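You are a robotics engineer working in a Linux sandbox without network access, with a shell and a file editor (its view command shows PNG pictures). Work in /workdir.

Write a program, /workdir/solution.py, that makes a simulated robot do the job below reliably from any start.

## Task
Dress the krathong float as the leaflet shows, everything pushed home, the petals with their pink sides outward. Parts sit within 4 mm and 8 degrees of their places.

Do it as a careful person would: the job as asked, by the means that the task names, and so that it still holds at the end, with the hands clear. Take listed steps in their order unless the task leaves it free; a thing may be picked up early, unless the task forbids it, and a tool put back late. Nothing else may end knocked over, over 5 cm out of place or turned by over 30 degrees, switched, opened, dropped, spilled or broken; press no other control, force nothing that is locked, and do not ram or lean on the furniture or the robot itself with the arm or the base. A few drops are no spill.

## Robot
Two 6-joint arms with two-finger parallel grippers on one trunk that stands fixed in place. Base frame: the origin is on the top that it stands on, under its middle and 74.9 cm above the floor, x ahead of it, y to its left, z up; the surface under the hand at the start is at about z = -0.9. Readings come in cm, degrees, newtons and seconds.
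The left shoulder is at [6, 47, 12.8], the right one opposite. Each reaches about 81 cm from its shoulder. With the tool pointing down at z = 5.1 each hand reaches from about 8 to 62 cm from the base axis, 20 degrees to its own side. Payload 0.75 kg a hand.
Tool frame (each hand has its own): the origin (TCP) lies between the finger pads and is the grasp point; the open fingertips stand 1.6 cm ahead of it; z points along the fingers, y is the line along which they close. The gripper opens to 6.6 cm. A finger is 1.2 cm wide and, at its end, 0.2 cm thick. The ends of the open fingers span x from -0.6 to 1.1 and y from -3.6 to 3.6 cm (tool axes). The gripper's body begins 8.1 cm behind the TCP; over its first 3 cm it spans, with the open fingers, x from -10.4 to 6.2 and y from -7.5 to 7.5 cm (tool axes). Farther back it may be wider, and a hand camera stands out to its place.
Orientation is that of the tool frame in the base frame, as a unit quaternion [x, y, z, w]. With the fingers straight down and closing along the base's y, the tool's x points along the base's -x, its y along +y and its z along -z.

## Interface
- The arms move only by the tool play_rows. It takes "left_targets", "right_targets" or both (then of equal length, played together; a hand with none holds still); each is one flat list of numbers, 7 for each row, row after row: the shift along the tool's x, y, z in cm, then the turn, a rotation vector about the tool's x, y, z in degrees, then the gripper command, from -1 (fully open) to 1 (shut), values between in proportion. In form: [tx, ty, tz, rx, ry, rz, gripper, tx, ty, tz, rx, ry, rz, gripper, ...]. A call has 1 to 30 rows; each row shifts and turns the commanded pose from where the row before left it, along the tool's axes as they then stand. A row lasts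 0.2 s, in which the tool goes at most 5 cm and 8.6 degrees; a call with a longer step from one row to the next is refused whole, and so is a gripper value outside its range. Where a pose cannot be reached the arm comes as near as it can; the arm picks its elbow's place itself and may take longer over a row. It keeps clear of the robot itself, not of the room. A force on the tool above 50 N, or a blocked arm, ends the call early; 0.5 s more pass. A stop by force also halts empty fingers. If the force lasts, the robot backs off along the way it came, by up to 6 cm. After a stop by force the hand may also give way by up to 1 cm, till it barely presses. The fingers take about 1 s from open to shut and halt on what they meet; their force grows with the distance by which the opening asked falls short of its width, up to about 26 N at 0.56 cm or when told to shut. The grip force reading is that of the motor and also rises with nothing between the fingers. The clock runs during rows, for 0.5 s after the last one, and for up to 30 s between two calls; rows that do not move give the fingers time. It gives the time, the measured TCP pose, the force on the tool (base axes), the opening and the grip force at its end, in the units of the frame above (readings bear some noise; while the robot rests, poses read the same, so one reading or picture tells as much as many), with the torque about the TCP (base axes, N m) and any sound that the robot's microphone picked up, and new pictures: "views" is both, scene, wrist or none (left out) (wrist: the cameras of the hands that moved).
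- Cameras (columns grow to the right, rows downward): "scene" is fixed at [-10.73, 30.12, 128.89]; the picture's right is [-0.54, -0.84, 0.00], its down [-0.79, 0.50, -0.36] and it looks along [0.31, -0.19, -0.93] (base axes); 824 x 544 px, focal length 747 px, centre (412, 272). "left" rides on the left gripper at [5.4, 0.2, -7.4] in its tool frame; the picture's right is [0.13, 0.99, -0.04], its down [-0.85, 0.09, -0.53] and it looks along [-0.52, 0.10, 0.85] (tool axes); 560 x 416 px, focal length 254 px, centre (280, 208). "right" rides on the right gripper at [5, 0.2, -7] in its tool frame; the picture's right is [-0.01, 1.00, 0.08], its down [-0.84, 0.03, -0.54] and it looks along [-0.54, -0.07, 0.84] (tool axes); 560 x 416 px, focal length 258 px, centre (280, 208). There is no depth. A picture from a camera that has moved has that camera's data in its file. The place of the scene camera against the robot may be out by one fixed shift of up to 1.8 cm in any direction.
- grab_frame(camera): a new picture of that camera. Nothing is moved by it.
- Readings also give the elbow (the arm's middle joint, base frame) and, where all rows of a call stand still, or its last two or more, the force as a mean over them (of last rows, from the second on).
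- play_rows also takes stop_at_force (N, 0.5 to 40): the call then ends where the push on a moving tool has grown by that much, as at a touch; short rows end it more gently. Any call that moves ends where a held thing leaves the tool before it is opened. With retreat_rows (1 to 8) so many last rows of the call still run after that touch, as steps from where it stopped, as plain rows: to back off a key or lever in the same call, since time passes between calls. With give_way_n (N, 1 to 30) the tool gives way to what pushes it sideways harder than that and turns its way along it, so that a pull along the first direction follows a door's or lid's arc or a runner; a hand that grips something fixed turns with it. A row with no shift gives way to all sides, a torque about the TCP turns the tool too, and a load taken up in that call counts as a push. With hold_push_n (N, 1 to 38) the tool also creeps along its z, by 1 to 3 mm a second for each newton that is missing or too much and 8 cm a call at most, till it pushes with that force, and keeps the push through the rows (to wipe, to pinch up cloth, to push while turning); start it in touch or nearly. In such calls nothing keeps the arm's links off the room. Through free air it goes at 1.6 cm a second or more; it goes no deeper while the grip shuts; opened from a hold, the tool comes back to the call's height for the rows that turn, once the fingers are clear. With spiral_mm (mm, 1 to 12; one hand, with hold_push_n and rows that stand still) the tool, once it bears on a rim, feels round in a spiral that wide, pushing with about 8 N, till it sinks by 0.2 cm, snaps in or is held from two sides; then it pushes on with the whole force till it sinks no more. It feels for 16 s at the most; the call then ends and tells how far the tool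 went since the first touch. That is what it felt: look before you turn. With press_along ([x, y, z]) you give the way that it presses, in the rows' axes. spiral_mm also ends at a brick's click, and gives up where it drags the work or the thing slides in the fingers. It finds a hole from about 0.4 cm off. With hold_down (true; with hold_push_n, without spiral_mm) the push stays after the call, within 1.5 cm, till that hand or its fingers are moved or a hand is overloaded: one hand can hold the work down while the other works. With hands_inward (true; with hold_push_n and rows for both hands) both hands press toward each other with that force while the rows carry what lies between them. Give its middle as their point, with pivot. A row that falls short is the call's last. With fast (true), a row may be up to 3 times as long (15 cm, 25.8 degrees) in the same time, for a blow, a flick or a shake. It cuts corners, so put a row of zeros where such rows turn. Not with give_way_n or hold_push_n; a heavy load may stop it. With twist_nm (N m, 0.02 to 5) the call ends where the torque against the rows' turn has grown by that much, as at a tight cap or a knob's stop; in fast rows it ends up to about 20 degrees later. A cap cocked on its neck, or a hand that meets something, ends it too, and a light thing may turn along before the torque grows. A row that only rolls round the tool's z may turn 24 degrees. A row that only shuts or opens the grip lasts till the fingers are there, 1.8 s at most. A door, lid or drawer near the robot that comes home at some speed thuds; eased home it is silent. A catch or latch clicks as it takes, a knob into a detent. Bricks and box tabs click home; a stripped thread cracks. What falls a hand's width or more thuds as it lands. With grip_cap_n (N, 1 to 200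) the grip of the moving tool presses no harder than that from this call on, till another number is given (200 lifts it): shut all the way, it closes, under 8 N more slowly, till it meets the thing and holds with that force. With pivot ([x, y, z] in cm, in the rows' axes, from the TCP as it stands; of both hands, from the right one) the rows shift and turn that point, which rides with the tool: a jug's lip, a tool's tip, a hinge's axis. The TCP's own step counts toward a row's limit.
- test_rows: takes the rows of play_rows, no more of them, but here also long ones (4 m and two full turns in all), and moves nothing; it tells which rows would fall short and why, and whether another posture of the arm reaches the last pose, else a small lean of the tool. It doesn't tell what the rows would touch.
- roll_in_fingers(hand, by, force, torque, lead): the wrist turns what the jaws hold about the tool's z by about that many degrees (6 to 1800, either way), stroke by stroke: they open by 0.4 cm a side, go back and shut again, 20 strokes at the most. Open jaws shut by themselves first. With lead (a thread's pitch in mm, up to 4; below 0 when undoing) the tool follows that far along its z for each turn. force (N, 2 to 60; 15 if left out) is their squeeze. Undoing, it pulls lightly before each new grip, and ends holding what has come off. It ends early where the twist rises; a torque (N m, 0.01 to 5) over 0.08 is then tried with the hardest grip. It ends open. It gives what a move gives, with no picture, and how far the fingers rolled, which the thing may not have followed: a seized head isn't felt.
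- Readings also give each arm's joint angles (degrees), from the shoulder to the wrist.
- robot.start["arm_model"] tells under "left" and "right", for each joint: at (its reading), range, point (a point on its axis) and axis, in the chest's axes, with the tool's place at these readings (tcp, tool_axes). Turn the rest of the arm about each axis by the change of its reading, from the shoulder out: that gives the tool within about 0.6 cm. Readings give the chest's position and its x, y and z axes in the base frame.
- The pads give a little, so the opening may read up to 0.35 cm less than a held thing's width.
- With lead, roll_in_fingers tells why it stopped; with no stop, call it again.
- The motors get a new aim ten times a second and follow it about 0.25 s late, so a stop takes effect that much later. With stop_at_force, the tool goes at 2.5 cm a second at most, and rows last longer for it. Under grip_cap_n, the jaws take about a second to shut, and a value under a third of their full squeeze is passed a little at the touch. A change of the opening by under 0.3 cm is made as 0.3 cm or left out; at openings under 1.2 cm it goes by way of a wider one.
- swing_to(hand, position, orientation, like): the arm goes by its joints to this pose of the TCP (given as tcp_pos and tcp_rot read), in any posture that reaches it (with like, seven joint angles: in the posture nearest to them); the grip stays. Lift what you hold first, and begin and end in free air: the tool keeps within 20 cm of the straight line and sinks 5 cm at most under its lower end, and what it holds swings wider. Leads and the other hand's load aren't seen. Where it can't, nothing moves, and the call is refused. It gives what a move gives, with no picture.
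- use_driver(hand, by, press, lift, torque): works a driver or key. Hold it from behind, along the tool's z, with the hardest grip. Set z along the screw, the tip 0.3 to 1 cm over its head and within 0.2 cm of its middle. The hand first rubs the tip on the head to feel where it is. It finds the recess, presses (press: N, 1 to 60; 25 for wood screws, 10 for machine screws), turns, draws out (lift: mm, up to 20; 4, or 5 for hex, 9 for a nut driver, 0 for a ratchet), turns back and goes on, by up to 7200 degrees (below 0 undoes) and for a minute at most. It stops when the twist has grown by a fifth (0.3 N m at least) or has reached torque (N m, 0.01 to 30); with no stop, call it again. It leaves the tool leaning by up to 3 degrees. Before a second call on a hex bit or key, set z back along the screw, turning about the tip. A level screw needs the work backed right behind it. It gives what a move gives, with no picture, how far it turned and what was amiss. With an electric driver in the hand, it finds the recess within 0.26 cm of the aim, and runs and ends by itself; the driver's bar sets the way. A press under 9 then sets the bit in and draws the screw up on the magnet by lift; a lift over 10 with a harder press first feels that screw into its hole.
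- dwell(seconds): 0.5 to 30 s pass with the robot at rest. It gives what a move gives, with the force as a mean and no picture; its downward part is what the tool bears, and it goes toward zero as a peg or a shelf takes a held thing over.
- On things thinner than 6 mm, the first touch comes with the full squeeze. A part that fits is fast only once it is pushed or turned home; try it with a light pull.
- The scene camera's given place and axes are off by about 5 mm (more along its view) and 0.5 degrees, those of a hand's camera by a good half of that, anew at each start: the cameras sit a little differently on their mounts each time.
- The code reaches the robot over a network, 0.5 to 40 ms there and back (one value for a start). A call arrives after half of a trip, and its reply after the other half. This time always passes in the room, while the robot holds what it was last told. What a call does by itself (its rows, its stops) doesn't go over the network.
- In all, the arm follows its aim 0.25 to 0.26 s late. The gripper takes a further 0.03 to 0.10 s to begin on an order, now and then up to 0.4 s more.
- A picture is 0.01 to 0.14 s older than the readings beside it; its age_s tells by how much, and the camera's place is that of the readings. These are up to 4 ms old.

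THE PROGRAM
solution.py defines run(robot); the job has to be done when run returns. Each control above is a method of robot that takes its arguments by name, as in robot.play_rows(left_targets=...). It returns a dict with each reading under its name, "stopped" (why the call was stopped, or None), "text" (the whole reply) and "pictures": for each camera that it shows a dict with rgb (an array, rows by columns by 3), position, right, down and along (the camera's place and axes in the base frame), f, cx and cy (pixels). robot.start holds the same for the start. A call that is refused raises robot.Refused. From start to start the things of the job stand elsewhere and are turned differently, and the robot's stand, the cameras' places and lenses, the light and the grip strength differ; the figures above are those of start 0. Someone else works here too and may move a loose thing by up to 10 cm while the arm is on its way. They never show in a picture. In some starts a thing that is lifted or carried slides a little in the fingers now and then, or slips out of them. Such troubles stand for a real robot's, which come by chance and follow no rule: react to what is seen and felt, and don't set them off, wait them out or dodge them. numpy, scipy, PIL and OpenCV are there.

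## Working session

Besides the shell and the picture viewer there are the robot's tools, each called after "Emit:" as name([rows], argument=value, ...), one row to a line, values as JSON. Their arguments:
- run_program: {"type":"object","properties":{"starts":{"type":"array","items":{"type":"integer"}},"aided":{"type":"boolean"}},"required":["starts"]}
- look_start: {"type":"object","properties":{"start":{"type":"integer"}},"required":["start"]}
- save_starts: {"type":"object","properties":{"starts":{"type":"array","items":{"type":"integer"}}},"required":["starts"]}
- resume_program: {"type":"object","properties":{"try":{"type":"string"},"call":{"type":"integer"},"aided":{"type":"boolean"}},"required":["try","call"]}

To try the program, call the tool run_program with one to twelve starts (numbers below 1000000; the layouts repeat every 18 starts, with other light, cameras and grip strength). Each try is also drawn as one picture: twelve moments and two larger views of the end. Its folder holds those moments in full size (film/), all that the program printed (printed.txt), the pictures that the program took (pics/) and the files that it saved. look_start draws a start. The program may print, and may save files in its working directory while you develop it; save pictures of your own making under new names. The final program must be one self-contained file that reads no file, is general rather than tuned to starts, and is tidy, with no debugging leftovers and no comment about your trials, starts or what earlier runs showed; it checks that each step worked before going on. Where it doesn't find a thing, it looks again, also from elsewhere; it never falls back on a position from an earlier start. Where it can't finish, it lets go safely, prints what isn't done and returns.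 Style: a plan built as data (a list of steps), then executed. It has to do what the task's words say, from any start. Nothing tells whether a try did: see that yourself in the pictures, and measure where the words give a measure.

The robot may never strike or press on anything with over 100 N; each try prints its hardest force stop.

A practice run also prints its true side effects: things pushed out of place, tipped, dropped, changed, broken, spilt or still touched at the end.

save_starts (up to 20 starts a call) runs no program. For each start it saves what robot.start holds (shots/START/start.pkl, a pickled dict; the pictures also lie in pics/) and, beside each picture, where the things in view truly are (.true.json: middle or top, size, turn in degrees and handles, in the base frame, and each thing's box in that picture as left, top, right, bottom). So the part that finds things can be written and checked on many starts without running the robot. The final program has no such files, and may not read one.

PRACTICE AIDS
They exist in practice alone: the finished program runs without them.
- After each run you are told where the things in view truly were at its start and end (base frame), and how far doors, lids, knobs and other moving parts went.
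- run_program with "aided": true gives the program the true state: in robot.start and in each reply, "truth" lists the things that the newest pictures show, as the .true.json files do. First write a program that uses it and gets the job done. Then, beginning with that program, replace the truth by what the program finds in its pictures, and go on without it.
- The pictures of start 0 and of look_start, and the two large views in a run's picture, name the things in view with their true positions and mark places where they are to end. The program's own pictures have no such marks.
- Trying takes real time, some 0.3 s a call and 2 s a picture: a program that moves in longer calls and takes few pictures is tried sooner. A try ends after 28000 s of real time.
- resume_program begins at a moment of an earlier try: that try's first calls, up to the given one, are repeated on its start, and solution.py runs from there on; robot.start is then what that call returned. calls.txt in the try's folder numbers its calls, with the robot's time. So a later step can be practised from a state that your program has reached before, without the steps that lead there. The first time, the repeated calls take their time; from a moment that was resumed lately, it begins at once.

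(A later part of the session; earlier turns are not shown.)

Emit:
run_program(starts=[108,115,116,117,118,119,121,123], aided=true)

```text
start 108: the program ran to its end; ended at 712 s after 632 calls; force stops 0; side effects: none; picture: runs/012_start108/film.png
truly, at the start (base frame, cm): banana trunk float middle [35.9, 0.9, 1.1], turned -88.0 degrees; marigold middle [26.1, -19.3, 2.4], turned -30.0 degrees; marigold middle [26.8, -26.7, 2.4], turned -40.0 degrees; marigold middle [27.4, -34.2, 2.4], turned 15.0 degrees; marigold middle [33.4, -22.2, 2.4], turned -160.0 degrees; marigold middle [34.1, -30.1, 2.4], turned -44.0 degrees; folded leaf petal middle [18.6, 32.6, 4.8], turned -80.0 degrees; folded leaf petal middle [20.6, 21.8, 4.8], turned -80.0 degrees; folded leaf petal middle [26.1, 33.9, 4.8], turned -80.0 degrees; folded leaf petal middle [28.0, 23.1, 4.8], turned -80.0 degrees; folded leaf petal middle [33.5, 35.3, 4.8], turned -80.0 degrees; folded leaf petal middle [35.5, 24.5, 4.8], turned -80.0 degrees; folded leaf petal middle [42.9, 25.8, 4.8], turned -80.0 degrees; yellow candle middle [41.2, -25.5, 4.9], turned -156.0 degrees; incense stick middle [48.0, -17.0, 8.1], turned -85.0 degrees; incense stick middle [48.5, -24.7, 8.1], turned -85.0 degrees
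truly, at the end (base frame, cm): banana trunk float middle [35.9, 0.9, 1.1], turned -88.0 degrees; marigold middle [26.1, -19.3, 2.4], turned -30.0 degrees; marigold middle [26.8, -26.7, 2.4], turned -40.0 degrees; marigold middle [27.4, -34.2, 2.4], turned 15.0 degrees; marigold middle [33.4, -22.2, 2.4], turned -160.0 degrees; marigold middle [34.1, -30.1, 2.4], turned -44.0 degrees; folded leaf petal middle [18.6, 32.6, 4.8], turned -80.0 degrees; folded leaf petal middle [20.6, 21.8, 4.8], turned -80.0 degrees; folded leaf petal middle [26.1, 33.9, 4.8], turned -80.0 degrees; folded leaf petal middle [28.0, 23.1, 4.8], turned -80.0 degrees; folded leaf petal middle [33.5, 35.3, 4.8], turned -80.0 degrees; folded leaf petal middle [35.5, 24.5, 4.8], turned -80.0 degrees; folded leaf petal middle [41.0, 36.6, 4.8], turned -80.0 degrees; folded leaf petal middle [42.9, 25.8, 4.8], turned -80.0 degrees; yellow candle middle [41.2, -25.5, 4.9], turned -156.0 degrees; incense stick middle [48.0, -17.0, 8.1], turned -85.0 degrees
 0.247 0.039 0.066 0.065 0.29 0.589 0.333 0.372
DROP 3 12 12 0.249 0.057 0.036 0.102 0.088 0.301 0.509 2.276
DROP 0 5 12 0.115 0.035 0.165 0.186 -0.036 0.284 0.451 1.489
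DROP 1 5 2 0.268 0.042 0.063 0.105 0.429 0.486 0.46 1.597
DROP 2 5 7 0.271 0.051 0.308 0.417 -0.285 0.087 0.287 0.467
DROP 3 5 14 0.278 0.053 0.104 0.137 0.173 0.386 0.207 1.364
DROP 0 12 8 0.159 0.036 0.079 0.135 -0.055 0.284 0.509 2.302
DROP 1 12 2 0.412 0.027 0.026 0.049 0.319 0.553 0.457 1.922
DROP 2 12 9 0.059 0.053 0.283 0.402 -0.323 0.145 0.295 0.181
DROP 3 12 12 0.377 0.041 0.133 0.147 0.04 0.366 0.669 2.034
DROP 0 5 7 0.27 0.027 0.032 0.111 0.111 0.602 0.244 1.798
DROP 1 5 3 0.288 0.03 0.126 0.122 0.236 0.34 0.437 1.335
DROP 2 5 3 0.208 0.016 0.03 0.076 0.171 0.527 0.392 0.76
DROP 3 5 9 0.054 0.037 0.058 0.095 0.186 0.132 0.605 1.84
DROP 0 12 2 0.117 0.031 0.068 0.272 0.431 0.768 0.601 2.585
DROP 1 12 13 0.145 0.041 0.03 0.035 -0.16 0.31 0.371 2.01
DROP 2 12 14 0.431 0.025 0.28 0.353 -0.23 0.08 0.409 0.179
DROP 3 12 7 0.169 0.019 0.028 0.12 0.062 0.362 0.408 1.702
DROP 0 5 12 0.338 0.037 0.014 0.027 0.116 0.48 0.376 1.969
DROP 1 5 9 0.189 0.051 0.044 0.114 0.054 0.457 0.311 1.446
DROP 2 5 2 0.108 0.029 0.074 0.042 0.362 0.654 0.432 0.571
DROP 3 5 12 0.208 0.056 0.064 0.044 0.166 0.334 0.448 1.58
DROP 0 12 2 0.281 0.027 0.033 0.021 0.295 0.497 0.506 1.951
DROP 1 12 6 0.377 0.038 0.088 0.143 0.082 0.338 0.519 1.786
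DROP 2 12 6 0.243 0.051 0.204 0.214 -0.241 0.113 0.405 0.837
DROP 3 12 14 0.337 0.107 0.088 0.112 -0.022 0.522 0.492 2.602
DROP 0 5 3 0.228 0.032 0.156 0.182 0.36 0.799 0.424 1.983
DROP 1 5 14 0.382 0.113 0.247 0.227 0.017 0.105 0.536 1.234
DROP 2 5 6 0.134 0.032 0.15 0.28 0.055 0.282 0.284 0.509
DROP 3 5 4 0.113 0.012 0.022 0.134 0.272 0.602 0.513 2.118
DROP 0 12 7 0.478 0.016 0.176 0.129 0.031 0.437 0.49 2.0
DROP 1 12 14 0.3 0.164 0.133 0.028 0.347 0.549 0.462 1.987
DROP 2 12 14 0.24 0.066 0.227 0.139 -0.204 0.049 0.55 0.459
DROP 3 12 8 0.459 0.021 0.1 0.11 -0.08 0.32 0.579 2.022
DROP 0 5 7 0.053 0.051 0.071 0.112 0.28 0.402 0.553 1.783
DROP 1 5 13 0.48 0.062 0.086 0.018 0.213 0.419 0.516 1.503
DROP 2 5 3 0.053 0.027 0.039 0.031 0.25 0.617 0.319 0.529
DROP 3 5 3 0.196 0.028 0.049 0.175 0.213 0.56 0.61 2.52
DROP 0 12 7 0.133 0.02 0.129 0.022 0.254 0.431 0.209 1.577
DROP 1 12 2 0.131 0.02 0.033 0.053 0.339 0.572 0.493 2.176
DROP 2 12 4 0.203 0.047 0.13 0.099 0.224 0.576 0.244 0.67
DROP 3 12 14 0.356 0.041 0.103 0.196 -0.092 0.211 0.33 1.636

start 115: the program ran to its end; ended at 607 s after 549 calls; force stops 0; side effects: none; picture: runs/012_start115/film.png
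truly, at the start (base frame, cm): banana trunk float middle [36.4, -2.1, 1.6], turned -90.0 degrees; marigold middle [24.2, -22.3, 2.8], turned 28.0 degrees; marigold middle [24.5, -29.6, 2.8], turned -129.0 degrees; marigold middle [24.8, -36.8, 2.8], turned 86.0 degrees; marigold middle [31.1, -25.4, 2.8], turned -118.0 degrees; marigold middle [31.5, -33.1, 2.8], turned -150.0 degrees; folded leaf petal middle [20.2, 36.0, 5.2], turned -97.0 degrees; folded leaf petal middle [19.0, 25.4, 5.2], turned -97.0 degrees; folded leaf petal middle [27.5, 35.2, 5.2], turned -97.0 degrees; folded leaf petal middle [26.3, 24.5, 5.2], turned -97.0 degrees; folded leaf petal middle [34.9, 34.3, 5.2], turned -97.0 degrees; folded leaf petal middle [33.6, 23.7, 5.2], turned -97.0 degrees; folded leaf petal middle [42.2, 33.5, 5.2], turned -96.0 degrees; folded leaf petal middle [41.0, 22.8, 5.2], turned -97.0 degrees; yellow candle middle [38.6, -28.9, 5.3], turned 81.0 degrees; incense stick middle [45.6, -20.9, 8.5], turned -87.0 degrees
truly, at the end (base frame, cm): banana trunk float middle [36.4, -2.1, 1.6], turned -90.0 degrees; marigold middle [24.2, -22.3, 2.8], turned 28.0 degrees; marigold middle [24.5, -29.6, 2.8], turned -129.0 degrees; marigold middle [24.8, -36.8, 2.8], turned 86.0 degrees; marigold middle [31.1, -25.4, 2.8], turned -118.0 degrees; marigold middle [31.5, -33.1, 2.8], turned -150.0 degrees; folded leaf petal middle [20.2, 36.0, 5.2], turned -97.0 degrees; folded leaf petal middle [19.0, 25.4, 5.2], turned -97.0 degrees; folded leaf petal middle [27.5, 35.2, 5.2], turned -97.0 degrees; folded leaf petal middle [26.3, 24.5, 5.2], turned -97.0 degrees; folded leaf petal middle [34.9, 34.3, 5.2], turned -97.0 degrees; folded leaf petal middle [33.6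, 23.7, 5.2], turned -97.0 degrees; folded leaf petal middle [42.2, 33.5, 5.2], turned -96.0 degrees; folded leaf petal middle [41.0, 22.8, 5.2], turned -97.0 degrees; yellow candle middle [38.6, -28.9, 5.3], turned 81.0 degrees; incense stick middle [45.6, -20.9, 8.5], turned -87.0 degrees
2 13 0.14 0.064 0.242 0.301 -0.264 0.194 0.282 0.632
DROP 3 12 7 0.167 0.001 0.057 0.1 0.219 0.567 0.527 2.281
DROP 0 5 3 0.202 0.043 0.105 0.144 0.163 0.695 0.492 2.389
DROP 1 5 3 0.334 0.041 0.042 0.091 0.055 0.499 0.279 1.373
DROP 2 5 14 0.052 0.065 0.105 0.138 -0.126 0.233 0.385 0.542
DROP 3 5 2 0.272 0.018 0.022 0.083 0.263 0.717 0.273 1.555
DROP 0 12 8 0.464 0.053 0.09 0.229 -0.032 0.484 0.196 1.442
DROP 1 12 11 0.407 0.022 0.067 0.118 0.0 0.439 0.492 2.362
DROP 2 12 8 0.465 0.029 0.203 0.291 -0.162 0.163 0.334 0.517
DROP 3 12 5 0.212 0.009 0.215 0.237 0.113 0.675 0.362 2.045
DROP 0 5 7 0.261 0.032 0.19 0.16 0.035 0.196 0.49 1.476
DROP 1 5 11 0.228 0.049 0.06 0.068 0.06 0.397 0.576 2.161
DROP 2 5 2 0.1 0.026 0.033 0.112 0.363 0.587 0.417 0.346
DROP 3 5 6 0.327 0.025 0.078 0.049 0.134 0.332 0.686 1.77
DROP 0 12 14 0.218 0.234 0.332 0.398 0.157 0.327 0.33 0.757
DROP 1 12 3 0.235 0.039 0.087 0.125 0.426 0.485 0.28 1.295
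DROP 2 12 4 0.264 0.023 0.035 0.048 0.191 0.603 0.36 0.13
DROP 3 12 7 0.173 0.047 0.277 0.333 0.148 0.522 0.45 1.788
DROP 0 5 13 0.324 0.048 0.116 0.121 -0.038 0.463 0.462 2.146
DROP 1 5 8 0.288 0.05 0.024 0.066 0.085 0.505 0.321 1.445
DROP 2 5 2 0.072 0.024 0.073 0.027 0.423 0.7 0.415 0.135
DROP 3 5 14 0.283 0.025 0.049 0.136 0.142 0.55 0.444 2.272
DROP 0 12 14 0.12 0.019 0.073 0.056 0.111 0.388 0.435 1.777
DROP 1 12 3 0.125 0.022 0.049 0.084 0.06 0.555 0.124 2.044
DROP 2 12 10 0.173 0.007 0.273 0.265 -0.205 0.133 0.35 0.377
DROP 3 12 2 0.158 0.027 0.026 0.017 0.367 0.513 0.393 1.935
DROP 0 5 3 0.267 0.044 0.084 0.119 0.365 0.584 0.361 1.781
DROP 1 5 2 0.476 0.04 0.054 0.094 0.372 0.394 0.335 0.849
DROP 2 5 4 0.12 0.043 0.105 0.084 0.166 0.505 0.381 0.499
DROP 3 5 7 0.211 0.027 0.044 0.081 0.185 0.255 0.62 1.795
DROP 0 12 2 0.471 0.037 0.142 0.103 0.403 0.716 0.391 1.87
DROP 1 12 3 0.502 0.036 0.136 0.143 0.296 0.646 0.479 1.794
DROP 2 12 6 0.191 0.051 0.021 0.051 0.176 0.448 0.455 0.692
DROP 3 12 8 0.208 0.042 0.068 0.077 0.18 0.431 0.404 2.255
DROP 0 5 9 0.255 0.042 0.093 0.068 0.021 0.3 0.346 1.566
DROP 1 5 7 0.137 0.053 0.13 0.135 0.007 0.144 0.516 1.29
DROP 2 5 2 0.171 0.007 0.12 0.141 0.373 0.585 0.48 0.488
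DROP 3 5 14 0.498 0.054 0.022 0.07 -0.001 0.443 0.485 2.547
DROP 0 12 14 0.194 0.218 0.188 0.21 0.019 0.209 0.506 1.671
DROP 1 12 8 0.281 0.055 0.086 0.048 0.281 0.4 0.624 1.615
DROP 2 12 2 0.158 0.009 0.024 0.046 0.326 0.592 0.466 0.506
DROP 3 12 6 0.508 0.049 0.134 0.168 0.303 0.701 0.192 1.568

start 116: the program ran to its end; ended at 652 s after 607 calls; force stops 0; side effects: none; picture: runs/012_start116/film.png
truly, at the start (base frame, cm): banana trunk float middle [38.8, -2.1, 1.8], turned -90.0 degrees; marigold middle [29.9, -25.3, 2.9], turned 177.0 degrees; marigold middle [31.4, -32.1, 2.9], turned 151.0 degrees; marigold middle [32.9, -38.9, 2.9], turned -46.0 degrees; marigold middle [36.9, -27.0, 2.9], turned -119.0 degrees; marigold middle [38.5, -34.3, 2.9], turned -56.0 degrees; folded leaf petal middle [18.5, 28.3, 5.2], turned -76.0 degrees; folded leaf petal middle [21.0, 18.4, 5.2], turned -76.0 degrees; folded leaf petal middle [25.4, 30.0, 5.2], turned -76.0 degrees; folded leaf petal middle [27.9, 20.1, 5.2], turned -76.0 degrees; folded leaf petal middle [32.3, 31.7, 5.2], turned -76.0 degrees; folded leaf petal middle [34.8, 21.8, 5.2], turned -76.0 degrees; folded leaf petal middle [39.2, 33.4, 5.2], turned -76.0 degrees; folded leaf petal middle [41.6, 23.5, 5.2], turned -76.0 degrees; yellow candle middle [44.6, -29.2, 5.4], turned 165.0 degrees; incense stick middle [49.7, -20.2, 8.3], turned -78.0 degrees
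truly, at the end (base frame, cm): banana trunk float middle [38.8, -2.1, 1.8], turned -90.0 degrees; marigold middle [29.9, -25.3, 2.9], turned 177.0 degrees; marigold middle [31.4, -32.1, 2.9], turned 151.0 degrees; marigold middle [32.9, -38.9, 2.9], turned -46.0 degrees; marigold middle [36.9, -27.0, 2.9], turned -119.0 degrees; marigold middle [38.5, -34.3, 2.9], turned -56.0 degrees; folded leaf petal middle [18.5, 28.3, 5.2], turned -76.0 degrees; folded leaf petal middle [21.0, 18.4, 5.2], turned -76.0 degrees; folded leaf petal middle [25.4, 30.0, 5.2], turned -76.0 degrees; folded leaf petal middle [27.9, 20.1, 5.2], turned -76.0 degrees; folded leaf petal middle [32.3, 31.7, 5.2], turned -76.0 degrees; folded leaf petal middle [34.8, 21.8, 5.2], turned -76.0 degrees; folded leaf petal middle [39.2, 33.4, 5.2], turned -76.0 degrees; folded leaf petal middle [41.6, 23.5, 5.2], turned -76.0 degrees; yellow candle middle [44.6, -29.2, 5.4], turned 165.0 degrees; incense stick middle [49.7, -20.2, 8.3], turned -78.0 degrees
036 0.01 0.033 0.32 0.247 0.215 0.591
DROP 3 12 6 0.26 0.036 0.25 0.169 0.188 0.183 0.756 1.426
DROP 0 5 6 0.145 0.022 0.094 0.197 -0.16 0.365 0.45 1.599
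DROP 1 5 10 0.379 0.026 0.158 0.133 0.032 0.404 0.476 1.427
DROP 2 5 11 0.134 0.046 0.141 0.238 -0.347 0.097 0.31 0.304
DROP 3 5 9 0.213 0.033 0.099 0.14 -0.009 0.608 0.025 1.381
DROP 0 12 4 0.266 0.013 0.144 0.146 0.25 0.489 0.403 1.823
DROP 1 12 2 0.215 0.031 0.074 0.103 0.155 0.737 0.357 2.311
DROP 2 12 14 0.119 0.064 0.055 0.05 0.201 0.52 0.27 0.219
DROP 3 12 5 0.299 0.041 0.246 0.291 0.108 0.282 0.413 1.081
DROP 0 5 4 0.107 0.047 0.095 0.064 0.258 0.309 0.59 1.688
DROP 1 5 2 0.397 0.031 0.057 0.104 0.309 0.81 0.448 1.235
DROP 2 5 14 0.131 0.078 0.204 0.358 -0.151 0.138 0.226 0.283
DROP 3 5 3 0.3 0.042 0.033 0.039 0.195 0.634 0.334 1.479
DROP 0 12 6 0.194 0.047 0.173 0.15 0.145 0.882 0.419 2.406
DROP 1 12 7 0.082 0.042 0.087 0.069 0.371 0.161 0.665 1.654
DROP 2 12 7 0.226 0.041 0.239 0.23 0.428 -0.077 0.482 0.721
DROP 3 12 12 0.204 0.033 0.168 0.256 -0.16 0.271 0.433 1.613
DROP 0 5 4 0.211 0.026 0.098 0.194 0.177 0.508 0.94 2.319
DROP 1 5 5 0.112 0.019 0.189 0.07 0.354 0.271 0.651 1.379
DROP 2 5 3 0.066 0.034 0.029 0.08 0.28 0.558 0.304 0.433
DROP 3 5 14 0.071 0.057 0.176 0.071 -0.071 0.107 0.743 1.734
DROP 0 12 9 0.252 0.052 0.175 0.22 0.065 0.103 0.353 1.004
DROP 1 12 14 0.216 0.121 0.143 0.109 0.003 0.328 0.319 1.535
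DROP 2 12 8 0.089 0.03 0.023 0.117 0.099 0.643 0.2 0.398
DROP 3 12 5 0.116 0.021 0.021 0.129 0.191 0.529 0.748 2.562
DROP 0 5 2 0.316 0.035 0.066 0.059 0.43 0.704 0.301 1.585
DROP 1 5 8 0.342 0.052 0.092 0.044 -0.137 0.471 0.03 1.294
DROP 2 5 8 0.261 0.038 0.132 0.141 -0.078 0.196 0.24 0.467
DROP 3 5 7 0.232 0.04 0.165 0.162 -0.041 0.435 0.096 1.292
DROP 0 12 8 0.221 0.03 0.166 0.026 0.259 0.879 0.108 1.883
DROP 1 12 12 0.344 0.053 0.194 0.165 -0.311 0.28 0.101 1.515
DROP 2 12 11 0.231 0.057 0.304 0.28 0.169 -0.044 0.433 0.642
DROP 3 12 8 0.192 0.047 0.02 0.151 0.202 0.665 0.723 2.667
DROP 0 5 8 0.046 0.043 0.061 0.086 -0.049 0.643 0.067 1.592
DROP 1 5 7 0.14 0.054 0.154 0.148 -0.184 0.408 0.273 1.807
DROP 2 5 3 0.091 0.045 0.064 0.051 0.14 0.543 0.432 0.727
DROP 3 5 11 0.331 0.06 0.097 0.141 0.101 0.377 0.453 1.245
DROP 0 12 3 0.156 0.023 0.022 0.086 0.108 0.577 0.569 2.61
DROP 1 12 13 0.336 0.046 0.172 0.316 -0.021 0.459 0.025 1.267
DROP 2 12 9 0.293 0.043 0.044 0.006 0.156 0.457 0.633 0.462
DROP 3 12 11 0.166 0.024 0.086 0.089 -0.089 0.624 0.294 2.113

start 117: the program ran to its end; ended at 637 s after 590 calls; force stops 0; side effects: none; picture: runs/012_start117/film.png
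truly, at the start (base frame, cm): banana trunk float middle [36.7, -2.7, 1.8], turned -94.0 degrees; marigold middle [24.2, -22.5, 3.0], turned 151.0 degrees; marigold middle [23.9, -29.4, 3.0], turned 170.0 degrees; marigold middle [23.7, -36.4, 3.0], turned 142.0 degrees; marigold middle [30.5, -26.0, 3.0], turned -121.0 degrees; marigold middle [30.3, -33.4, 3.0], turned 104.0 degrees; folded leaf petal middle [25.3, 32.6, 5.2], turned -92.0 degrees; folded leaf petal middle [25.0, 22.5, 5.2], turned -92.0 degrees; folded leaf petal middle [32.4, 32.4, 5.2], turned -92.0 degrees; folded leaf petal middle [32.0, 22.2, 5.2], turned -92.0 degrees; folded leaf petal middle [39.4, 32.2, 5.2], turned -92.0 degrees; folded leaf petal middle [39.1, 22.0, 5.2], turned -92.0 degrees; folded leaf petal middle [46.4, 31.9, 5.2], turned -92.0 degrees; folded leaf petal middle [46.1, 21.7, 5.2], turned -92.0 degrees; yellow candle middle [37.4, -29.9, 5.4], turned -64.0 degrees; incense stick middle [44.7, -22.5, 8.3], turned -92.0 degrees
truly, at the end (base frame, cm): banana trunk float middle [36.7, -2.7, 1.8], turned -94.0 degrees; marigold middle [24.2, -22.5, 3.0], turned 151.0 degrees; marigold middle [23.9, -29.4, 3.0], turned 170.0 degrees; marigold middle [23.7, -36.4, 3.0], turned 142.0 degrees; marigold middle [30.5, -26.0, 3.0], turned -121.0 degrees; folded leaf petal middle [25.3, 32.6, 5.2], turned -92.0 degrees; folded leaf petal middle [25.0, 22.5, 5.2], turned -92.0 degrees; folded leaf petal middle [32.4, 32.4, 5.2], turned -92.0 degrees; folded leaf petal middle [32.0, 22.2, 5.2], turned -92.0 degrees; folded leaf petal middle [39.4, 32.2, 5.2], turned -92.0 degrees; folded leaf petal middle [39.1, 22.0, 5.2], turned -92.0 degrees; folded leaf petal middle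 [46.4, 31.9, 5.2], turned -92.0 degrees; folded leaf petal middle [46.1, 21.7, 5.2], turned -92.0 degrees; yellow candle middle [37.4, -29.9, 5.4], turned -64.0 degrees; incense stick middle [44.7, -22.5, 8.3], turned -92.0 degrees; incense stick middle [44.5, -29.9, 8.3], turned -92.0 degrees
 0.028 0.346 0.464 -0.436 0.033 0.319 0.456
DROP 3 12 14 0.23 0.109 0.172 0.088 0.072 0.325 0.311 1.649
DROP 0 5 8 0.093 0.04 0.098 0.088 0.24 0.393 0.426 1.525
DROP 1 5 6 0.305 0.04 0.077 0.073 -0.04 0.336 0.545 1.626
DROP 2 5 9 0.068 0.03 0.235 0.366 -0.343 0.261 0.244 0.508
DROP 3 5 14 0.088 0.129 0.134 0.146 0.192 0.221 0.535 1.511
DROP 0 12 4 0.154 0.026 0.11 0.174 0.33 0.48 0.406 1.737
DROP 1 12 9 0.15 0.026 0.223 0.191 0.178 0.661 0.522 2.735
DROP 2 12 10 0.087 0.059 0.257 0.376 -0.347 0.05 0.3 0.353
DROP 3 12 10 0.221 0.02 0.046 0.027 -0.123 0.212 0.441 1.462
DROP 0 5 4 0.289 0.034 0.031 0.063 0.113 0.547 0.472 2.043
DROP 1 5 7 0.213 0.033 0.199 0.152 0.012 0.377 0.534 1.755
DROP 2 5 2 0.095 0.03 0.025 0.025 0.396 0.626 0.371 0.138
DROP 3 5 2 0.215 0.039 0.111 0.097 0.393 0.578 0.408 1.763
DROP 0 12 2 0.366 0.021 0.034 0.045 0.312 0.683 0.533 2.06
DROP 1 12 14 0.355 0.051 0.098 0.095 -0.105 0.338 0.358 1.94
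DROP 2 12 5 0.307 0.035 0.07 0.104 0.139 0.507 0.443 0.723
DROP 3 12 4 0.403 0.031 0.094 0.046 0.111 0.647 0.162 2.21
DROP 0 5 2 0.238 0.043 0.044 0.042 0.237 0.624 0.536 1.85
DROP 1 5 2 0.387 0.043 0.059 0.047 0.399 0.611 0.549 1.567
DROP 2 5 3 0.19 0.031 0.027 0.023 0.337 0.613 0.373 0.243
DROP 3 5 14 0.239 0.063 0.147 0.139 -0.102 0.265 0.556 1.651
DROP 0 12 9 0.191 0.058 0.051 0.049 0.154 0.29 0.65 1.889
DROP 1 12 9 0.139 0.056 0.052 0.042 0.152 0.284 0.559 1.932
DROP 2 12 4 0.139 0.044 0.022 0.119 0.22 0.593 0.592 0.708
DROP 3 12 8 0.205 0.03 0.078 0.077 0.183 0.592 0.319 2.098
DROP 0 5 3 0.273 0.01 0.021 0.017 0.285 0.638 0.461 1.726
DROP 1 5 7 0.36 0.024 0.037 0.047 0.137 0.492 0.299 1.249
DROP 2 5 13 0.22 0.018 0.139 0.359 -0.191 0.496 0.077 0.842
DROP 3 5 5 0.101 0.047 0.048 0.106 0.255 0.623 0.587 2.073
DROP 0 12 3 0.319 0.012 0.052 0.045 0.032 0.508 0.467 2.219
DROP 1 12 12 0.344 0.051 0.093 0.105 -0.083 0.406 0.402 1.941
DROP 2 12 2 0.185 0.03 0.083 0.013 0.315 0.604 0.397 0.54
DROP 3 12 14 0.245 0.047 0.193 0.219 0.052 0.343 0.341 1.594
DROP 0 5 7 0.221 0.018 0.156 0.126 0.037 0.594 0.231 1.66
DROP 1 5 3 0.257 0.03 0.029 0.026 0.341 0.606 0.335 1.502
DROP 2 5 9 0.092 0.025 0.154 0.356 -0.271 0.211 0.232 0.628
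DROP 3 5 10 0.14 0.056 0.045 0.032 -0.036 0.472 0.327 1.899
DROP 0 12 12 0.291 0.048 0.096 0.11 -0.181 0.279 0.355 1.659
DROP 1 12 3 0.148 0.027 0.023 0.016 0.268 0.513 0.423 2.016
DROP 2 12 2 0.162 0.028 0.03 0.058 0.27 0.609 0.402 0.636
DROP 3 12 7 0.153 0.053 0.105 0.17 0.115 0.456 0.238 1.669

start 118: the program ran to its end; ended at 624 s after 581 calls; force stops 0; side effects: none; picture: runs/012_start118/film.png
truly, at the start (base frame, cm): banana trunk float middle [33.3, -5.7, 1.9], turned -85.0 degrees; marigold middle [24.6, -27.8, 3.1], turned -82.0 degrees; marigold middle [25.2, -35.0, 3.1], turned -122.0 degrees; marigold middle [25.9, -42.2, 3.1], turned -11.0 degrees; marigold middle [31.6, -30.6, 3.1], turned -71.0 degrees; marigold middle [32.3, -38.2, 3.1], turned -98.0 degrees; folded leaf petal middle [15.0, 23.2, 5.5], turned -72.0 degrees; folded leaf petal middle [18.3, 13.1, 5.5], turned -72.0 degrees; folded leaf petal middle [22.0, 25.5, 5.5], turned -72.0 degrees; folded leaf petal middle [25.2, 15.4, 5.5], turned -72.0 degrees; folded leaf petal middle [29.0, 27.7, 5.5], turned -72.0 degrees; folded leaf petal middle [32.2, 17.6, 5.5], turned -72.0 degrees; folded leaf petal middle [35.9, 29.9, 5.5], turned -72.0 degrees; folded leaf petal middle [39.2, 19.8, 5.5], turned -72.0 degrees; yellow candle middle [39.1, -33.8, 5.6], turned -60.0 degrees; incense stick middle [45.6, -25.3, 8.7], turned -85.0 degrees
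truly, at the end (base frame, cm): banana trunk float middle [33.3, -5.7, 1.9], turned -85.0 degrees; marigold middle [24.6, -27.8, 3.1], turned -82.0 degrees; marigold middle [25.2, -35.0, 3.1], turned -122.0 degrees; marigold middle [25.9, -42.2, 3.1], turned -11.0 degrees; marigold middle [31.6, -30.6, 3.1], turned -71.0 degrees; marigold middle [32.3, -38.2, 3.1], turned -98.0 degrees; folded leaf petal middle [15.0, 23.2, 5.5], turned -72.0 degrees; folded leaf petal middle [18.3, 13.1, 5.5], turned -72.0 degrees; folded leaf petal middle [22.0, 25.5, 5.5], turned -72.0 degrees; folded leaf petal middle [25.2, 15.4, 5.5], turned -72.0 degrees; folded leaf petal middle [29.0, 27.7, 5.5], turned -72.0 degrees; folded leaf petal middle [32.2, 17.6, 5.5], turned -72.0 degrees; folded leaf petal middle [35.9, 29.9, 5.5], turned -72.0 degrees; folded leaf petal middle [39.2, 19.8, 5.5], turned -72.0 degrees; yellow candle middle [39.1, -33.8, 5.6], turned -60.0 degrees; incense stick middle [45.6, -25.3, 8.7], turned -85.0 degrees
 0.027 0.061 0.042 0.118 0.429 0.446 0.085
DROP 3 12 10 0.224 0.037 0.17 0.173 0.27 0.377 0.428 1.522
DROP 0 5 8 0.195 0.025 0.134 0.053 -0.185 0.062 0.783 1.707
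DROP 1 5 3 0.152 0.039 0.043 0.018 0.255 0.622 0.254 1.338
DROP 2 5 9 0.118 0.048 0.046 0.227 -0.237 0.451 0.058 0.49
DROP 3 5 4 0.134 0.043 0.061 0.078 0.259 0.644 0.205 1.473
DROP 0 12 12 0.439 0.064 0.268 0.321 -0.031 0.184 0.462 1.336
DROP 1 12 14 0.258 0.078 0.174 0.292 0.005 0.469 0.349 1.62
DROP 2 12 4 0.11 0.048 0.097 0.109 0.225 0.282 0.05 0.45
DROP 3 12 5 0.25 0.045 0.12 0.066 -0.021 0.297 0.416 1.657
DROP 0 5 7 0.06 0.02 0.147 0.208 -0.002 0.227 0.343 0.983
DROP 1 5 3 0.126 0.034 0.041 0.1 0.212 0.587 0.444 2.029
DROP 2 5 2 0.188 0.035 0.033 0.073 0.316 0.581 0.399 0.347
DROP 3 5 4 0.313 0.036 0.011 0.133 0.088 0.427 0.625 2.15
DROP 0 12 6 0.102 0.047 0.082 0.091 0.059 0.569 0.441 2.032
DROP 1 12 4 0.397 0.04 0.064 0.084 0.214 0.496 0.529 1.572
DROP 2 12 3 0.075 0.031 0.035 0.045 0.172 0.616 0.136 0.2
DROP 3 12 9 0.276 0.037 0.183 0.039 0.387 0.786 0.143 1.81
DROP 0 5 8 0.095 0.018 0.116 0.05 0.118 0.556 0.042 1.517
DROP 1 5 13 0.127 0.063 0.101 0.136 -0.184 0.345 0.28 1.283
DROP 2 5 5 0.144 0.047 0.023 0.022 0.184 0.453 0.428 0.386
DROP 3 5 2 0.191 0.044 0.041 0.128 0.277 0.669 0.192 1.493
DROP 0 12 6 0.304 0.016 0.022 0.023 0.222 0.566 0.416 1.685
DROP 1 12 9 0.118 0.012 0.093 0.042 0.122 0.205 0.761 1.793
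DROP 2 12 14 0.111 0.105 0.225 0.292 0.238 0.221 0.207 0.83
DROP 3 12 10 0.338 0.029 0.052 0.168 0.157 0.163 0.861 2.114
DROP 0 5 8 0.026 0.029 0.135 0.152 0.095 0.381 0.759 2.184
DROP 1 5 9 0.21 0.042 0.104 0.137 0.066 0.413 0.377 1.086
DROP 2 5 3 0.343 0.027 0.05 0.081 0.33 0.61 0.428 0.51
DROP 3 5 2 0.317 0.042 0.103 0.114 0.264 0.517 0.647 2.079
DROP 0 12 13 0.153 0.065 0.124 0.179 0.075 0.259 0.474 1.503
DROP 1 12 5 0.131 0.003 0.07 0.26 -0.156 0.32 0.398 1.753
DROP 2 12 14 0.094 0.045 0.216 0.467 -0.197 -0.087 0.041 1.483
DROP 3 12 7 0.318 0.048 0.028 0.073 0.236 0.227 0.227 1.123
DROP 0 5 14 0.196 0.066 0.142 0.155 0.038 0.232 0.552 1.964
DROP 1 5 2 0.343 0.017 0.04 0.039 0.443 0.727 0.439 1.483
DROP 2 5 7 0.07 0.037 0.047 0.044 0.101 0.397 0.329 0.119
DROP 3 5 10 0.205 0.039 0.145 0.108 0.139 0.284 0.44 1.4
DROP 0 12 6 0.212 0.042 0.082 0.044 0.049 0.503 0.311 1.888
DROP 1 12 6 0.289 0.017 0.091 0.17 0.161 0.564 0.637 2.278
DROP 2 12 9 0.111 0.037 0.082 0.147 -0.023 0.51 0.175 0.419
DROP 3 12 14 0.162 0.104 0.061 0.025 -0.087 0.327 0.448 1.606

start 119: the program ran to its end; ended at 588 s after 512 calls; force stops 0; side effects: none; picture: runs/012_start119/film.png
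truly, at the start (base frame, cm): banana trunk float middle [35.4, -6.6, 1.1], turned -97.0 degrees; marigold middle [22.8, -24.0, 2.4], turned 67.0 degrees; marigold middle [22.2, -31.3, 2.4], turned -26.0 degrees; marigold middle [21.6, -38.6, 2.4], turned -93.0 degrees; marigold middle [29.3, -27.9, 2.4], turned -177.0 degrees; marigold middle [28.6, -35.7, 2.4], turned -140.0 degrees; folded leaf petal middle [24.9, 29.9, 4.7], turned -91.0 degrees; folded leaf petal middle [24.7, 19.2, 4.7], turned -91.0 degrees; folded leaf petal middle [32.3, 29.8, 4.7], turned -91.0 degrees; folded leaf petal middle [32.1, 19.1, 4.7], turned -91.0 degrees; folded leaf petal middle [39.7, 29.7, 4.7], turned -91.0 degrees; folded leaf petal middle [39.5, 19.0, 4.7], turned -91.0 degrees; folded leaf petal middle [47.1, 29.6, 4.7], turned -91.0 degrees; folded leaf petal middle [46.9, 18.9, 4.7], turned -91.0 degrees; yellow candle middle [36.2, -32.4, 4.9], turned 169.0 degrees; incense stick middle [44.4, -25.2, 8.0], turned -95.0 degrees
truly, at the end (base frame, cm): banana trunk float middle [35.4, -6.6, 1.1], turned -97.0 degrees; marigold middle [22.8, -24.0, 2.4], turned 67.0 degrees; marigold middle [22.2, -31.3, 2.4], turned -26.0 degrees; marigold middle [21.6, -38.6, 2.4], turned -93.0 degrees; marigold middle [29.3, -27.9, 2.4], turned -177.0 degrees; marigold middle [28.6, -35.7, 2.4], turned -140.0 degrees; folded leaf petal middle [24.9, 29.9, 4.7], turned -91.0 degrees; folded leaf petal middle [24.7, 19.2, 4.7], turned -91.0 degrees; folded leaf petal middle [32.3, 29.8, 4.7], turned -91.0 degrees; folded leaf petal middle [32.1, 19.1, 4.7], turned -91.0 degrees; folded leaf petal middle [39.7, 29.7, 4.7], turned -91.0 degrees; folded leaf petal middle [39.5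, 19.0, 4.7], turned -91.0 degrees; folded leaf petal middle [47.1, 29.6, 4.7], turned -91.0 degrees; folded leaf petal middle [46.9, 18.9, 4.7], turned -91.0 degrees; incense stick middle [44.4, -25.2, 8.0], turned -95.0 degrees; incense stick middle [43.7, -33.0, 8.0], turned -95.0 degrees
3 0.179 0.002 0.307 0.436 -0.278 0.082 0.269 0.332
DROP 3 12 4 0.404 0.033 0.143 0.101 0.174 0.494 0.617 2.207
DROP 0 5 3 0.192 0.042 0.024 0.034 0.126 0.557 0.431 2.016
DROP 1 5 10 0.285 0.052 0.088 0.152 -0.061 0.342 0.421 1.712
DROP 2 5 2 0.15 0.018 0.027 0.057 0.302 0.604 0.52 0.341
DROP 3 5 14 0.362 0.085 0.163 0.189 0.15 0.446 0.255 1.472
DROP 0 12 5 0.386 0.05 0.082 0.049 0.363 0.63 0.371 2.026
DROP 1 12 2 0.394 0.031 0.1 0.07 0.189 0.549 0.449 2.09
DROP 2 12 5 0.174 0.034 0.032 0.051 0.251 0.458 0.416 0.365
DROP 3 12 4 0.236 0.047 0.103 0.118 0.179 0.483 0.51 2.104
DROP 0 5 4 0.456 0.037 0.049 0.019 0.245 0.518 0.309 1.624
DROP 1 5 2 0.189 0.018 0.034 0.039 0.416 0.724 0.484 2.228
DROP 2 5 8 0.156 0.018 0.123 0.365 -0.332 0.371 0.153 0.544
DROP 3 5 3 0.185 0.025 0.024 0.063 0.365 0.597 0.335 2.17
DROP 0 12 8 0.471 0.05 0.133 0.177 0.003 0.422 0.272 1.574
DROP 1 12 6 0.318 0.051 0.046 0.07 0.301 0.625 0.296 1.77
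DROP 2 12 8 0.084 0.04 0.265 0.499 -0.289 0.242 0.163 0.45
DROP 3 12 5 0.329 0.027 0.077 0.092 0.272 0.529 0.626 2.309
DROP 0 5 8 0.397 0.036 0.073 0.101 0.205 0.433 0.441 1.819
DROP 1 5 2 0.371 0.021 0.072 0.072 0.344 0.624 0.425 1.576
DROP 2 5 10 0.182 0.047 0.154 0.39 -0.235 0.443 0.186 0.518
DROP 3 5 6 0.118 0.016 0.094 0.09 -0.003 0.336 0.228 1.587
DROP 0 12 14 0.426 0.098 0.101 0.125 -0.208 0.169 0.395 2.305
DROP 1 12 5 0.253 0.041 0.146 0.12 0.203 0.602 0.405 2.854
DROP 2 12 8 0.285 0.047 0.134 0.118 0.178 0.552 0.359 0.732
DROP 3 12 4 0.194 0.044 0.071 0.097 0.39 0.586 0.49 1.974
DROP 0 5 9 0.177 0.026 0.072 0.108 0.074 0.46 0.384 1.504
DROP 1 5 5 0.248 0.014 0.032 0.148 0.175 0.585 0.218 1.592
DROP 2 5 2 0.068 0.012 0.158 0.232 0.377 0.613 0.414 0.617
DROP 3 5 3 0.394 0.03 0.119 0.076 0.195 0.422 0.508 2.345
DROP 0 12 3 0.047 0.023 0.028 0.051 0.364 0.5 0.39 2.054
DROP 1 12 9 0.364 0.055 0.045 0.153 0.055 0.348 0.471 2.118
DROP 2 12 5 0.115 0.048 0.083 0.141 0.089 0.371 0.377 0.567
DROP 3 12 14 0.26 0.053 0.139 0.13 0.057 0.397 0.346 1.904
DROP 0 5 5 0.416 0.016 0.07 0.1 0.074 0.462 0.426 2.112
DROP 1 5 10 0.312 0.058 0.17 0.142 0.124 0.434 0.485 1.706
DROP 2 5 3 0.15 0.021 0.057 0.027 0.326 0.567 0.475 0.468
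DROP 3 5 2 0.142 0.018 0.014 0.012 0.147 0.493 0.452 2.156
DROP 0 12 9 0.479 0.043 0.064 0.098 0.003 0.477 0.457 2.215
DROP 1 12 2 0.394 0.041 0.011 0.014 0.273 0.621 0.426 1.793
DROP 2 12 4 0.176 0.041 0.048 0.065 0.179 0.414 0.424 0.489
DROP 3 12 4 0.36 0.024 0.241 0.225 0.246 0.554 0.447 2.696

start 121: the program ran to its end; ended at 634 s after 582 calls; force stops 0; side effects: none; picture: runs/012_start121/film.png
truly, at the start (base frame, cm): banana trunk float middle [39.8, -2.3, 1.3], turned -88.0 degrees; marigold middle [28.2, -23.3, 2.5], turned -176.0 degrees; marigold middle [28.7, -30.3, 2.5], turned 28.0 degrees; marigold middle [29.2, -37.3, 2.5], turned -177.0 degrees; marigold middle [34.9, -26.1, 2.5], turned 103.0 degrees; marigold middle [35.5, -33.5, 2.5], turned 131.0 degrees; folded leaf petal middle [21.7, 33.2, 4.7], turned -89.0 degrees; folded leaf petal middle [22.0, 22.9, 4.7], turned -89.0 degrees; folded leaf petal middle [28.8, 33.3, 4.7], turned -89.0 degrees; folded leaf petal middle [29.1, 23.1, 4.7], turned -89.0 degrees; folded leaf petal middle [35.9, 33.5, 4.7], turned -89.0 degrees; folded leaf petal middle [36.2, 23.2, 4.7], turned -89.0 degrees; folded leaf petal middle [43.0, 33.7, 4.7], turned -88.0 degrees; folded leaf petal middle [43.3, 23.4, 4.7], turned -89.0 degrees; yellow candle middle [42.2, -29.3, 4.9], turned -155.0 degrees; incense stick middle [48.8, -21.5, 7.9], turned -86.0 degrees
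truly, at the end (base frame, cm): banana trunk float middle [39.8, -2.3, 1.3], turned -88.0 degrees; marigold middle [28.2, -23.3, 2.5], turned -176.0 degrees; marigold middle [28.7, -30.3, 2.5], turned 28.0 degrees; marigold middle [29.2, -37.3, 2.5], turned -177.0 degrees; marigold middle [34.9, -26.1, 2.5], turned 103.0 degrees; marigold middle [35.5, -33.5, 2.5], turned 131.0 degrees; folded leaf petal middle [21.7, 33.2, 4.7], turned -89.0 degrees; folded leaf petal middle [22.0, 22.9, 4.7], turned -89.0 degrees; folded leaf petal middle [28.8, 33.3, 4.7], turned -89.0 degrees; folded leaf petal middle [29.1, 23.1, 4.7], turned -89.0 degrees; folded leaf petal middle [35.9, 33.5, 4.7], turned -89.0 degrees; folded leaf petal middle [36.2, 23.2, 4.7], turned -89.0 degrees; folded leaf petal middle [43.0, 33.7, 4.7], turned -88.0 degrees; folded leaf petal middle [43.3, 23.4, 4.7], turned -89.0 degrees; yellow candle middle [42.2, -29.3, 4.9], turned -155.0 degrees; incense stick middle [48.8, -21.5, 7.9], turned -86.0 degrees
283 0.049 0.234 0.246 -0.331 0.041 0.397 0.427
DROP 3 12 14 0.332 0.147 0.111 0.133 -0.001 0.236 0.346 1.501
DROP 0 5 10 0.159 0.046 0.067 0.083 0.125 0.019 0.374 1.294
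DROP 1 5 2 0.362 0.03 0.142 0.21 0.298 0.695 0.21 1.461
DROP 2 5 3 0.061 0.042 0.034 0.06 0.268 0.544 0.433 0.258
DROP 3 5 2 0.249 0.036 0.083 0.099 0.389 0.895 0.288 1.968
DROP 0 12 14 0.53 0.059 0.076 0.028 -0.185 0.335 0.594 1.9
DROP 1 12 3 0.212 0.028 0.066 0.235 0.448 0.687 0.622 2.333
DROP 2 12 3 0.209 0.039 0.09 0.124 0.243 0.571 0.362 0.457
DROP 3 12 4 0.131 0.034 0.174 0.153 0.029 0.089 0.646 1.553
DROP 0 5 2 0.178 0.043 0.106 0.008 0.126 0.614 0.439 2.148
DROP 1 5 9 0.346 0.056 0.065 0.082 -0.009 0.495 0.213 1.394
DROP 2 5 5 0.221 0.02 0.075 0.035 0.314 0.565 0.42 0.396
DROP 3 5 14 0.283 0.023 0.078 0.11 0.095 0.301 0.528 1.601
DROP 0 12 2 0.406 0.034 0.013 0.045 0.19 0.499 0.498 1.879
DROP 1 12 12 0.439 0.012 0.169 0.2 -0.248 0.278 0.339 1.838
DROP 2 12 3 0.094 0.027 0.018 0.021 0.153 0.45 0.465 0.19
DROP 3 12 9 0.293 0.022 0.224 0.268 -0.136 0.485 0.385 2.415
DROP 0 5 2 0.294 0.042 0.052 0.109 0.298 0.567 0.386 1.586
DROP 1 5 8 0.323 0.05 0.246 0.215 -0.01 0.37 0.591 2.085
DROP 2 5 7 0.069 0.049 0.011 0.053 0.225 0.512 0.401 0.18
DROP 3 5 10 0.29 0.039 0.045 0.07 0.049 0.362 0.304 1.323
DROP 0 12 4 0.153 0.046 0.049 0.04 0.321 0.758 0.416 1.932
DROP 1 12 14 0.307 0.103 0.17 0.08 -0.214 0.068 0.555 1.668
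DROP 2 12 8 0.229 0.034 0.219 0.271 -0.193 0.121 0.31 0.39
DROP 3 12 14 0.134 0.171 0.052 0.05 -0.25 0.225 0.24 1.766
DROP 0 5 3 0.155 0.022 0.011 0.053 0.236 0.703 0.517 1.984
DROP 1 5 4 0.296 0.02 0.02 0.023 0.106 0.566 0.173 1.615
DROP 2 5 14 0.099 0.09 0.063 0.089 -0.414 0.013 0.222 0.621
DROP 3 5 5 0.274 0.044 0.047 0.043 0.159 0.558 0.479 1.814
DROP 0 12 11 0.29 0.057 0.032 0.132 0.004 0.36 0.345 1.542
DROP 1 12 8 0.246 0.04 0.05 0.227 -0.144 0.456 0.091 1.197
DROP 2 12 13 0.226 0.033 0.384 0.445 -0.371 0.032 0.416 0.279
DROP 3 12 14 0.221 0.071 0.099 0.106 0.112 0.343 0.339 1.9
DROP 0 5 8 0.318 0.03 0.028 0.065 -0.169 0.466 0.335 2.066
DROP 1 5 4 0.195 0.043 0.051 0.138 0.191 0.578 0.438 1.663
DROP 2 5 3 0.27 0.029 0.088 0.099 0.349 0.59 0.373 0.532
DROP 3 5 4 0.03 0.046 0.093 0.071 0.27 0.558 0.244 1.972
DROP 0 12 14 0.339 0.136 0.121 0.089 -0.104 0.481 0.265 2.023
DROP 1 12 5 0.105 0.026 0.027 0.013 0.257 0.443 0.457 2.08
DROP 2 12 10 0.236 0.042 0.27 0.353 0.315 -0.028 0.194 1.331
DROP 3 12 9 0.388 0.036 0.053 0.038 0.142 0.446 0.465 2.11

start 123: the program crashed; ended at 37 s after 18 calls; force stops 0; side effects: none; picture: runs/012_start123/film.png
truly, at the start (base frame, cm): banana trunk float middle [39.9, -7.0, 1.1], turned -89.0 degrees; marigold middle [28.4, -27.0, 2.2], turned 102.0 degrees; marigold middle [29.3, -33.9, 2.2], turned 142.0 degrees; marigold middle [30.1, -40.8, 2.2], turned 110.0 degrees; marigold middle [35.3, -29.4, 2.2], turned -148.0 degrees; marigold middle [36.2, -36.8, 2.2], turned 158.0 degrees; folded leaf petal middle [19.2, 28.2, 4.5], turned -86.0 degrees; folded leaf petal middle [19.8, 17.9, 4.5], turned -86.0 degrees; folded leaf petal middle [26.2, 28.6, 4.5], turned -86.0 degrees; folded leaf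 petal middle [26.9, 18.4, 4.5], turned -86.0 degrees; folded leaf petal middle [33.3, 29.1, 4.5], turned -86.0 degrees; folded leaf petal middle [33.9, 18.9, 4.5], turned -86.0 degrees; folded leaf petal middle [40.3, 29.5, 4.5], turned -86.0 degrees; folded leaf petal middle [41.0, 19.3, 4.5], turned -86.0 degrees; incense stick middle [48.6, -24.1, 7.6], turned -83.0 degrees; incense stick middle [49.5, -31.5, 7.6], turned -83.0 degrees
truly, at the end (base frame, cm): banana trunk float middle [39.9, -7.0, 1.1], turned -89.0 degrees; marigold middle [28.4, -27.0, 2.2], turned 102.0 degrees; marigold middle [29.3, -33.9, 2.2], turned 142.0 degrees; marigold middle [35.3, -29.4, 2.2], turned -148.0 degrees; marigold middle [36.2, -36.8, 2.2], turned 158.0 degrees; folded leaf petal middle [19.2, 28.2, 4.5], turned -86.0 degrees; folded leaf petal middle [19.8, 17.9, 4.5], turned -86.0 degrees; folded leaf petal middle [26.2, 28.6, 4.5], turned -86.0 degrees; folded leaf petal middle [26.9, 18.4, 4.5], turned -86.0 degrees; folded leaf petal middle [33.3, 29.1, 4.5], turned -86.0 degrees; folded leaf petal middle [33.9, 18.9, 4.5], turned -86.0 degrees; folded leaf petal middle [40.3, 29.5, 4.5], turned -86.0 degrees; folded leaf petal middle [41.0, 19.3, 4.5], turned -86.0 degrees; yellow candle middle [42.7, -32.3, 4.7], turned -176.0 degrees; incense stick middle [48.6, -24.1, 7.6], turned -83.0 degrees; incense stick middle [49.5, -31.5, 7.6], turned -83.0 degrees































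Traceback (most recent call last):
  File "solution.py", line 615, in run
    arms,top,s=setup(robot); R,L=arms['right'],arms['left']
               ~~~~~^^^^^^^
  File "solution.py", line 593, in setup
    T=view_pose(a,c,hd+dh*DEG,lean*DEG,roll*DEG,dist,(0,-.25)); swing(a,T); sh=a.look(); px,ho=match_holes(sh,c[2],.96,.8)
                                                                ~~~~~^^^^^
  File "solution.py", line 576, in swing
    q=arm.chain.inverse(T); assert q is not None and arm.chain.allows(q-arm.errors[:6]),(T,q)
                                   ^^^^^^^^^^^^^^^^^^^^^^^^^^^^^^^^^^^^^^^^^^^^^^^^^^^^
AssertionError: (array([[-0.88, -0.43,  0.22, 35.33],
       [-0.47,  0.87, -0.14, -6.97],
       [-0.13, -0.22, -0.97, 18.83],
       [ 0.  ,  0.  ,  0.  ,  1.  ]]), None)
```

```bash
cd /workdir; grep -v "^DROP\|^$\|^cal\|^left \[\|^right \[\|^no " runs/012*/printed.txt | cut -c1-200 | head -20; python3 - <<'E'
import glob,numpy as np
np.set_printoptions(suppress=True,precision=2,linewidth=200)
D=np.array([[float(x) for x in l.split()[1:]] for f in glob.glob('runs/012*/printed.txt') for l in open(f) if l.startswith('DROP')])
for h in(5,12):
  for v in range(4):
    d=D[(D[:,0]==v)&(D[:,1]==h)]; P=lambda c,q=(50,90,100):np.percentile(d[:,c],q)
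    print(h,v,len(d),'n',P(2),'e0',P(3),'e1',P(5,(50,75,90,100)),'e2',P(6),'z',P(7,(0,10,50)),'dz',P(8,(0,10,50,90)),P(9,(0,10,50)),'ang',P(10))
E
```

```text
runs/012_start123/printed.txt:Traceback (most recent call last):
runs/012_start123/printed.txt:  File "<frozen runpy>", line 203, in _run_module_as_main
runs/012_start123/printed.txt:  File "<frozen runpy>", line 88, in _run_code
runs/012_start123/printed.txt:    got = runpy.run_path("solution.py")["run"](Robot())
runs/012_start123/printed.txt:  File "solution.py", line 615, in run
runs/012_start123/printed.txt:    arms,top,s=setup(robot); R,L=arms['right'],arms['left']
runs/012_start123/printed.txt:               ~~~~~^^^^^^^
runs/012_start123/printed.txt:  File "solution.py", line 593, in setup
runs/012_start123/printed.txt:    T=view_pose(a,c,hd+dh*DEG,lean*DEG,roll*DEG,dist,(0,-.25)); swing(a,T); sh=a.look(); px,ho=match_holes(sh,c[2],.96,.8)
runs/012_start123/printed.txt:                                                                ~~~~~^^^^^
runs/012_start123/printed.txt:  File "solution.py", line 576, in swing
runs/012_start123/printed.txt:    q=arm.chain.inverse(T); assert q is not None and arm.chain.allows(q-arm.errors[:6]),(T,q)
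runs/012_start123/printed.txt:                                   ^^^^^^^^^^^^^^^^^^^^^^^^^^^^^^^^^^^^^^^^^^^^^^^^^^^^
runs/012_start123/printed.txt:AssertionError: (array([[-0.88, -0.43,  0.22, 35.33],
runs/012_start123/printed.txt:       [-0.47,  0.87, -0.14, -6.97],
runs/012_start123/printed.txt:       [-0.13, -0.22, -0.97, 18.83],
runs/012_start123/printed.txt:       [ 0.  ,  0.  ,  0.  ,  1.  ]]), None)
5 0 42 n [ 6.5  9.9 14. ] e0 [0.23 0.34 0.46] e1 [0.09 0.12 0.16 0.22] e2 [0.1  0.19 0.3 ] z [-0.18 -0.05  0.12] dz [0.02 0.23 0.46 0.69] [0.04 0.25 0.44] ang [1.78 2.15 2.39]
5 1 42 n [ 5.5 10.9 14. ] e0 [0.28 0.38 0.48] e1 [0.07 0.12 0.18 0.25] e2 [0.1  0.16 0.23] z [-0.26 -0.13  0.13] dz [0.1  0.31 0.47 0.62] [0.03 0.22 0.42] ang [1.53 2.08 2.23]
5 2 42 n [ 4.5 12.8 14. ] e0 [0.13 0.27 0.34] e1 [0.07 0.14 0.2  0.31] e2 [0.09 0.36 0.42] z [-0.41 -0.33  0.18] dz [-0.    0.11  0.52  0.61] [0.06 0.21 0.38] ang [0.48 0.64 0.85]
5 3 42 n [ 6.5 14.  14. ] e0 [0.21 0.33 0.5 ] e1 [0.07 0.11 0.16 0.21] e2 [0.1  0.15 0.22] z [-0.36 -0.04  0.18] dz [0.11 0.25 0.44 0.63] [0.03 0.21 0.44] ang [1.69 2.26 2.55]
12 0 42 n [ 8. 14. 14.] e0 [0.27 0.47 0.53] e1 [0.09 0.14 0.17 0.33] e2 [0.09 0.22 0.4 ] z [-0.23 -0.11  0.1 ] dz [0.1  0.26 0.48 0.77] [0.11 0.27 0.42] ang [1.89 2.29 2.61]
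12 1 42 n [ 7.5 13.9 14. ] e0 [0.27 0.4  0.5 ] e1 [0.08 0.12 0.17 0.22] e2 [0.1  0.22 0.32] z [-0.31 -0.16  0.14] dz [0.07 0.28 0.46 0.62] [0.03 0.13 0.45] ang [1.9  2.33 2.85]
12 2 42 n [ 7.5 13.9 14. ] e0 [0.18 0.28 0.47] e1 [0.11 0.24 0.28 0.38] e2 [0.13 0.43 0.5 ] z [-0.44 -0.32  0.15] dz [-0.09  0.03  0.33  0.6 ] [0.04 0.18 0.36] ang [0.46 0.73 1.48]
12 3 42 n [ 8. 14. 14.] e0 [0.24 0.39 0.51] e1 [0.1  0.17 0.22 0.28] e2 [0.11 0.24 0.33] z [-0.25 -0.09  0.11] dz [0.09 0.21 0.41 0.64] [0.14 0.24 0.42] ang [1.92 2.4  2.7 ]
```

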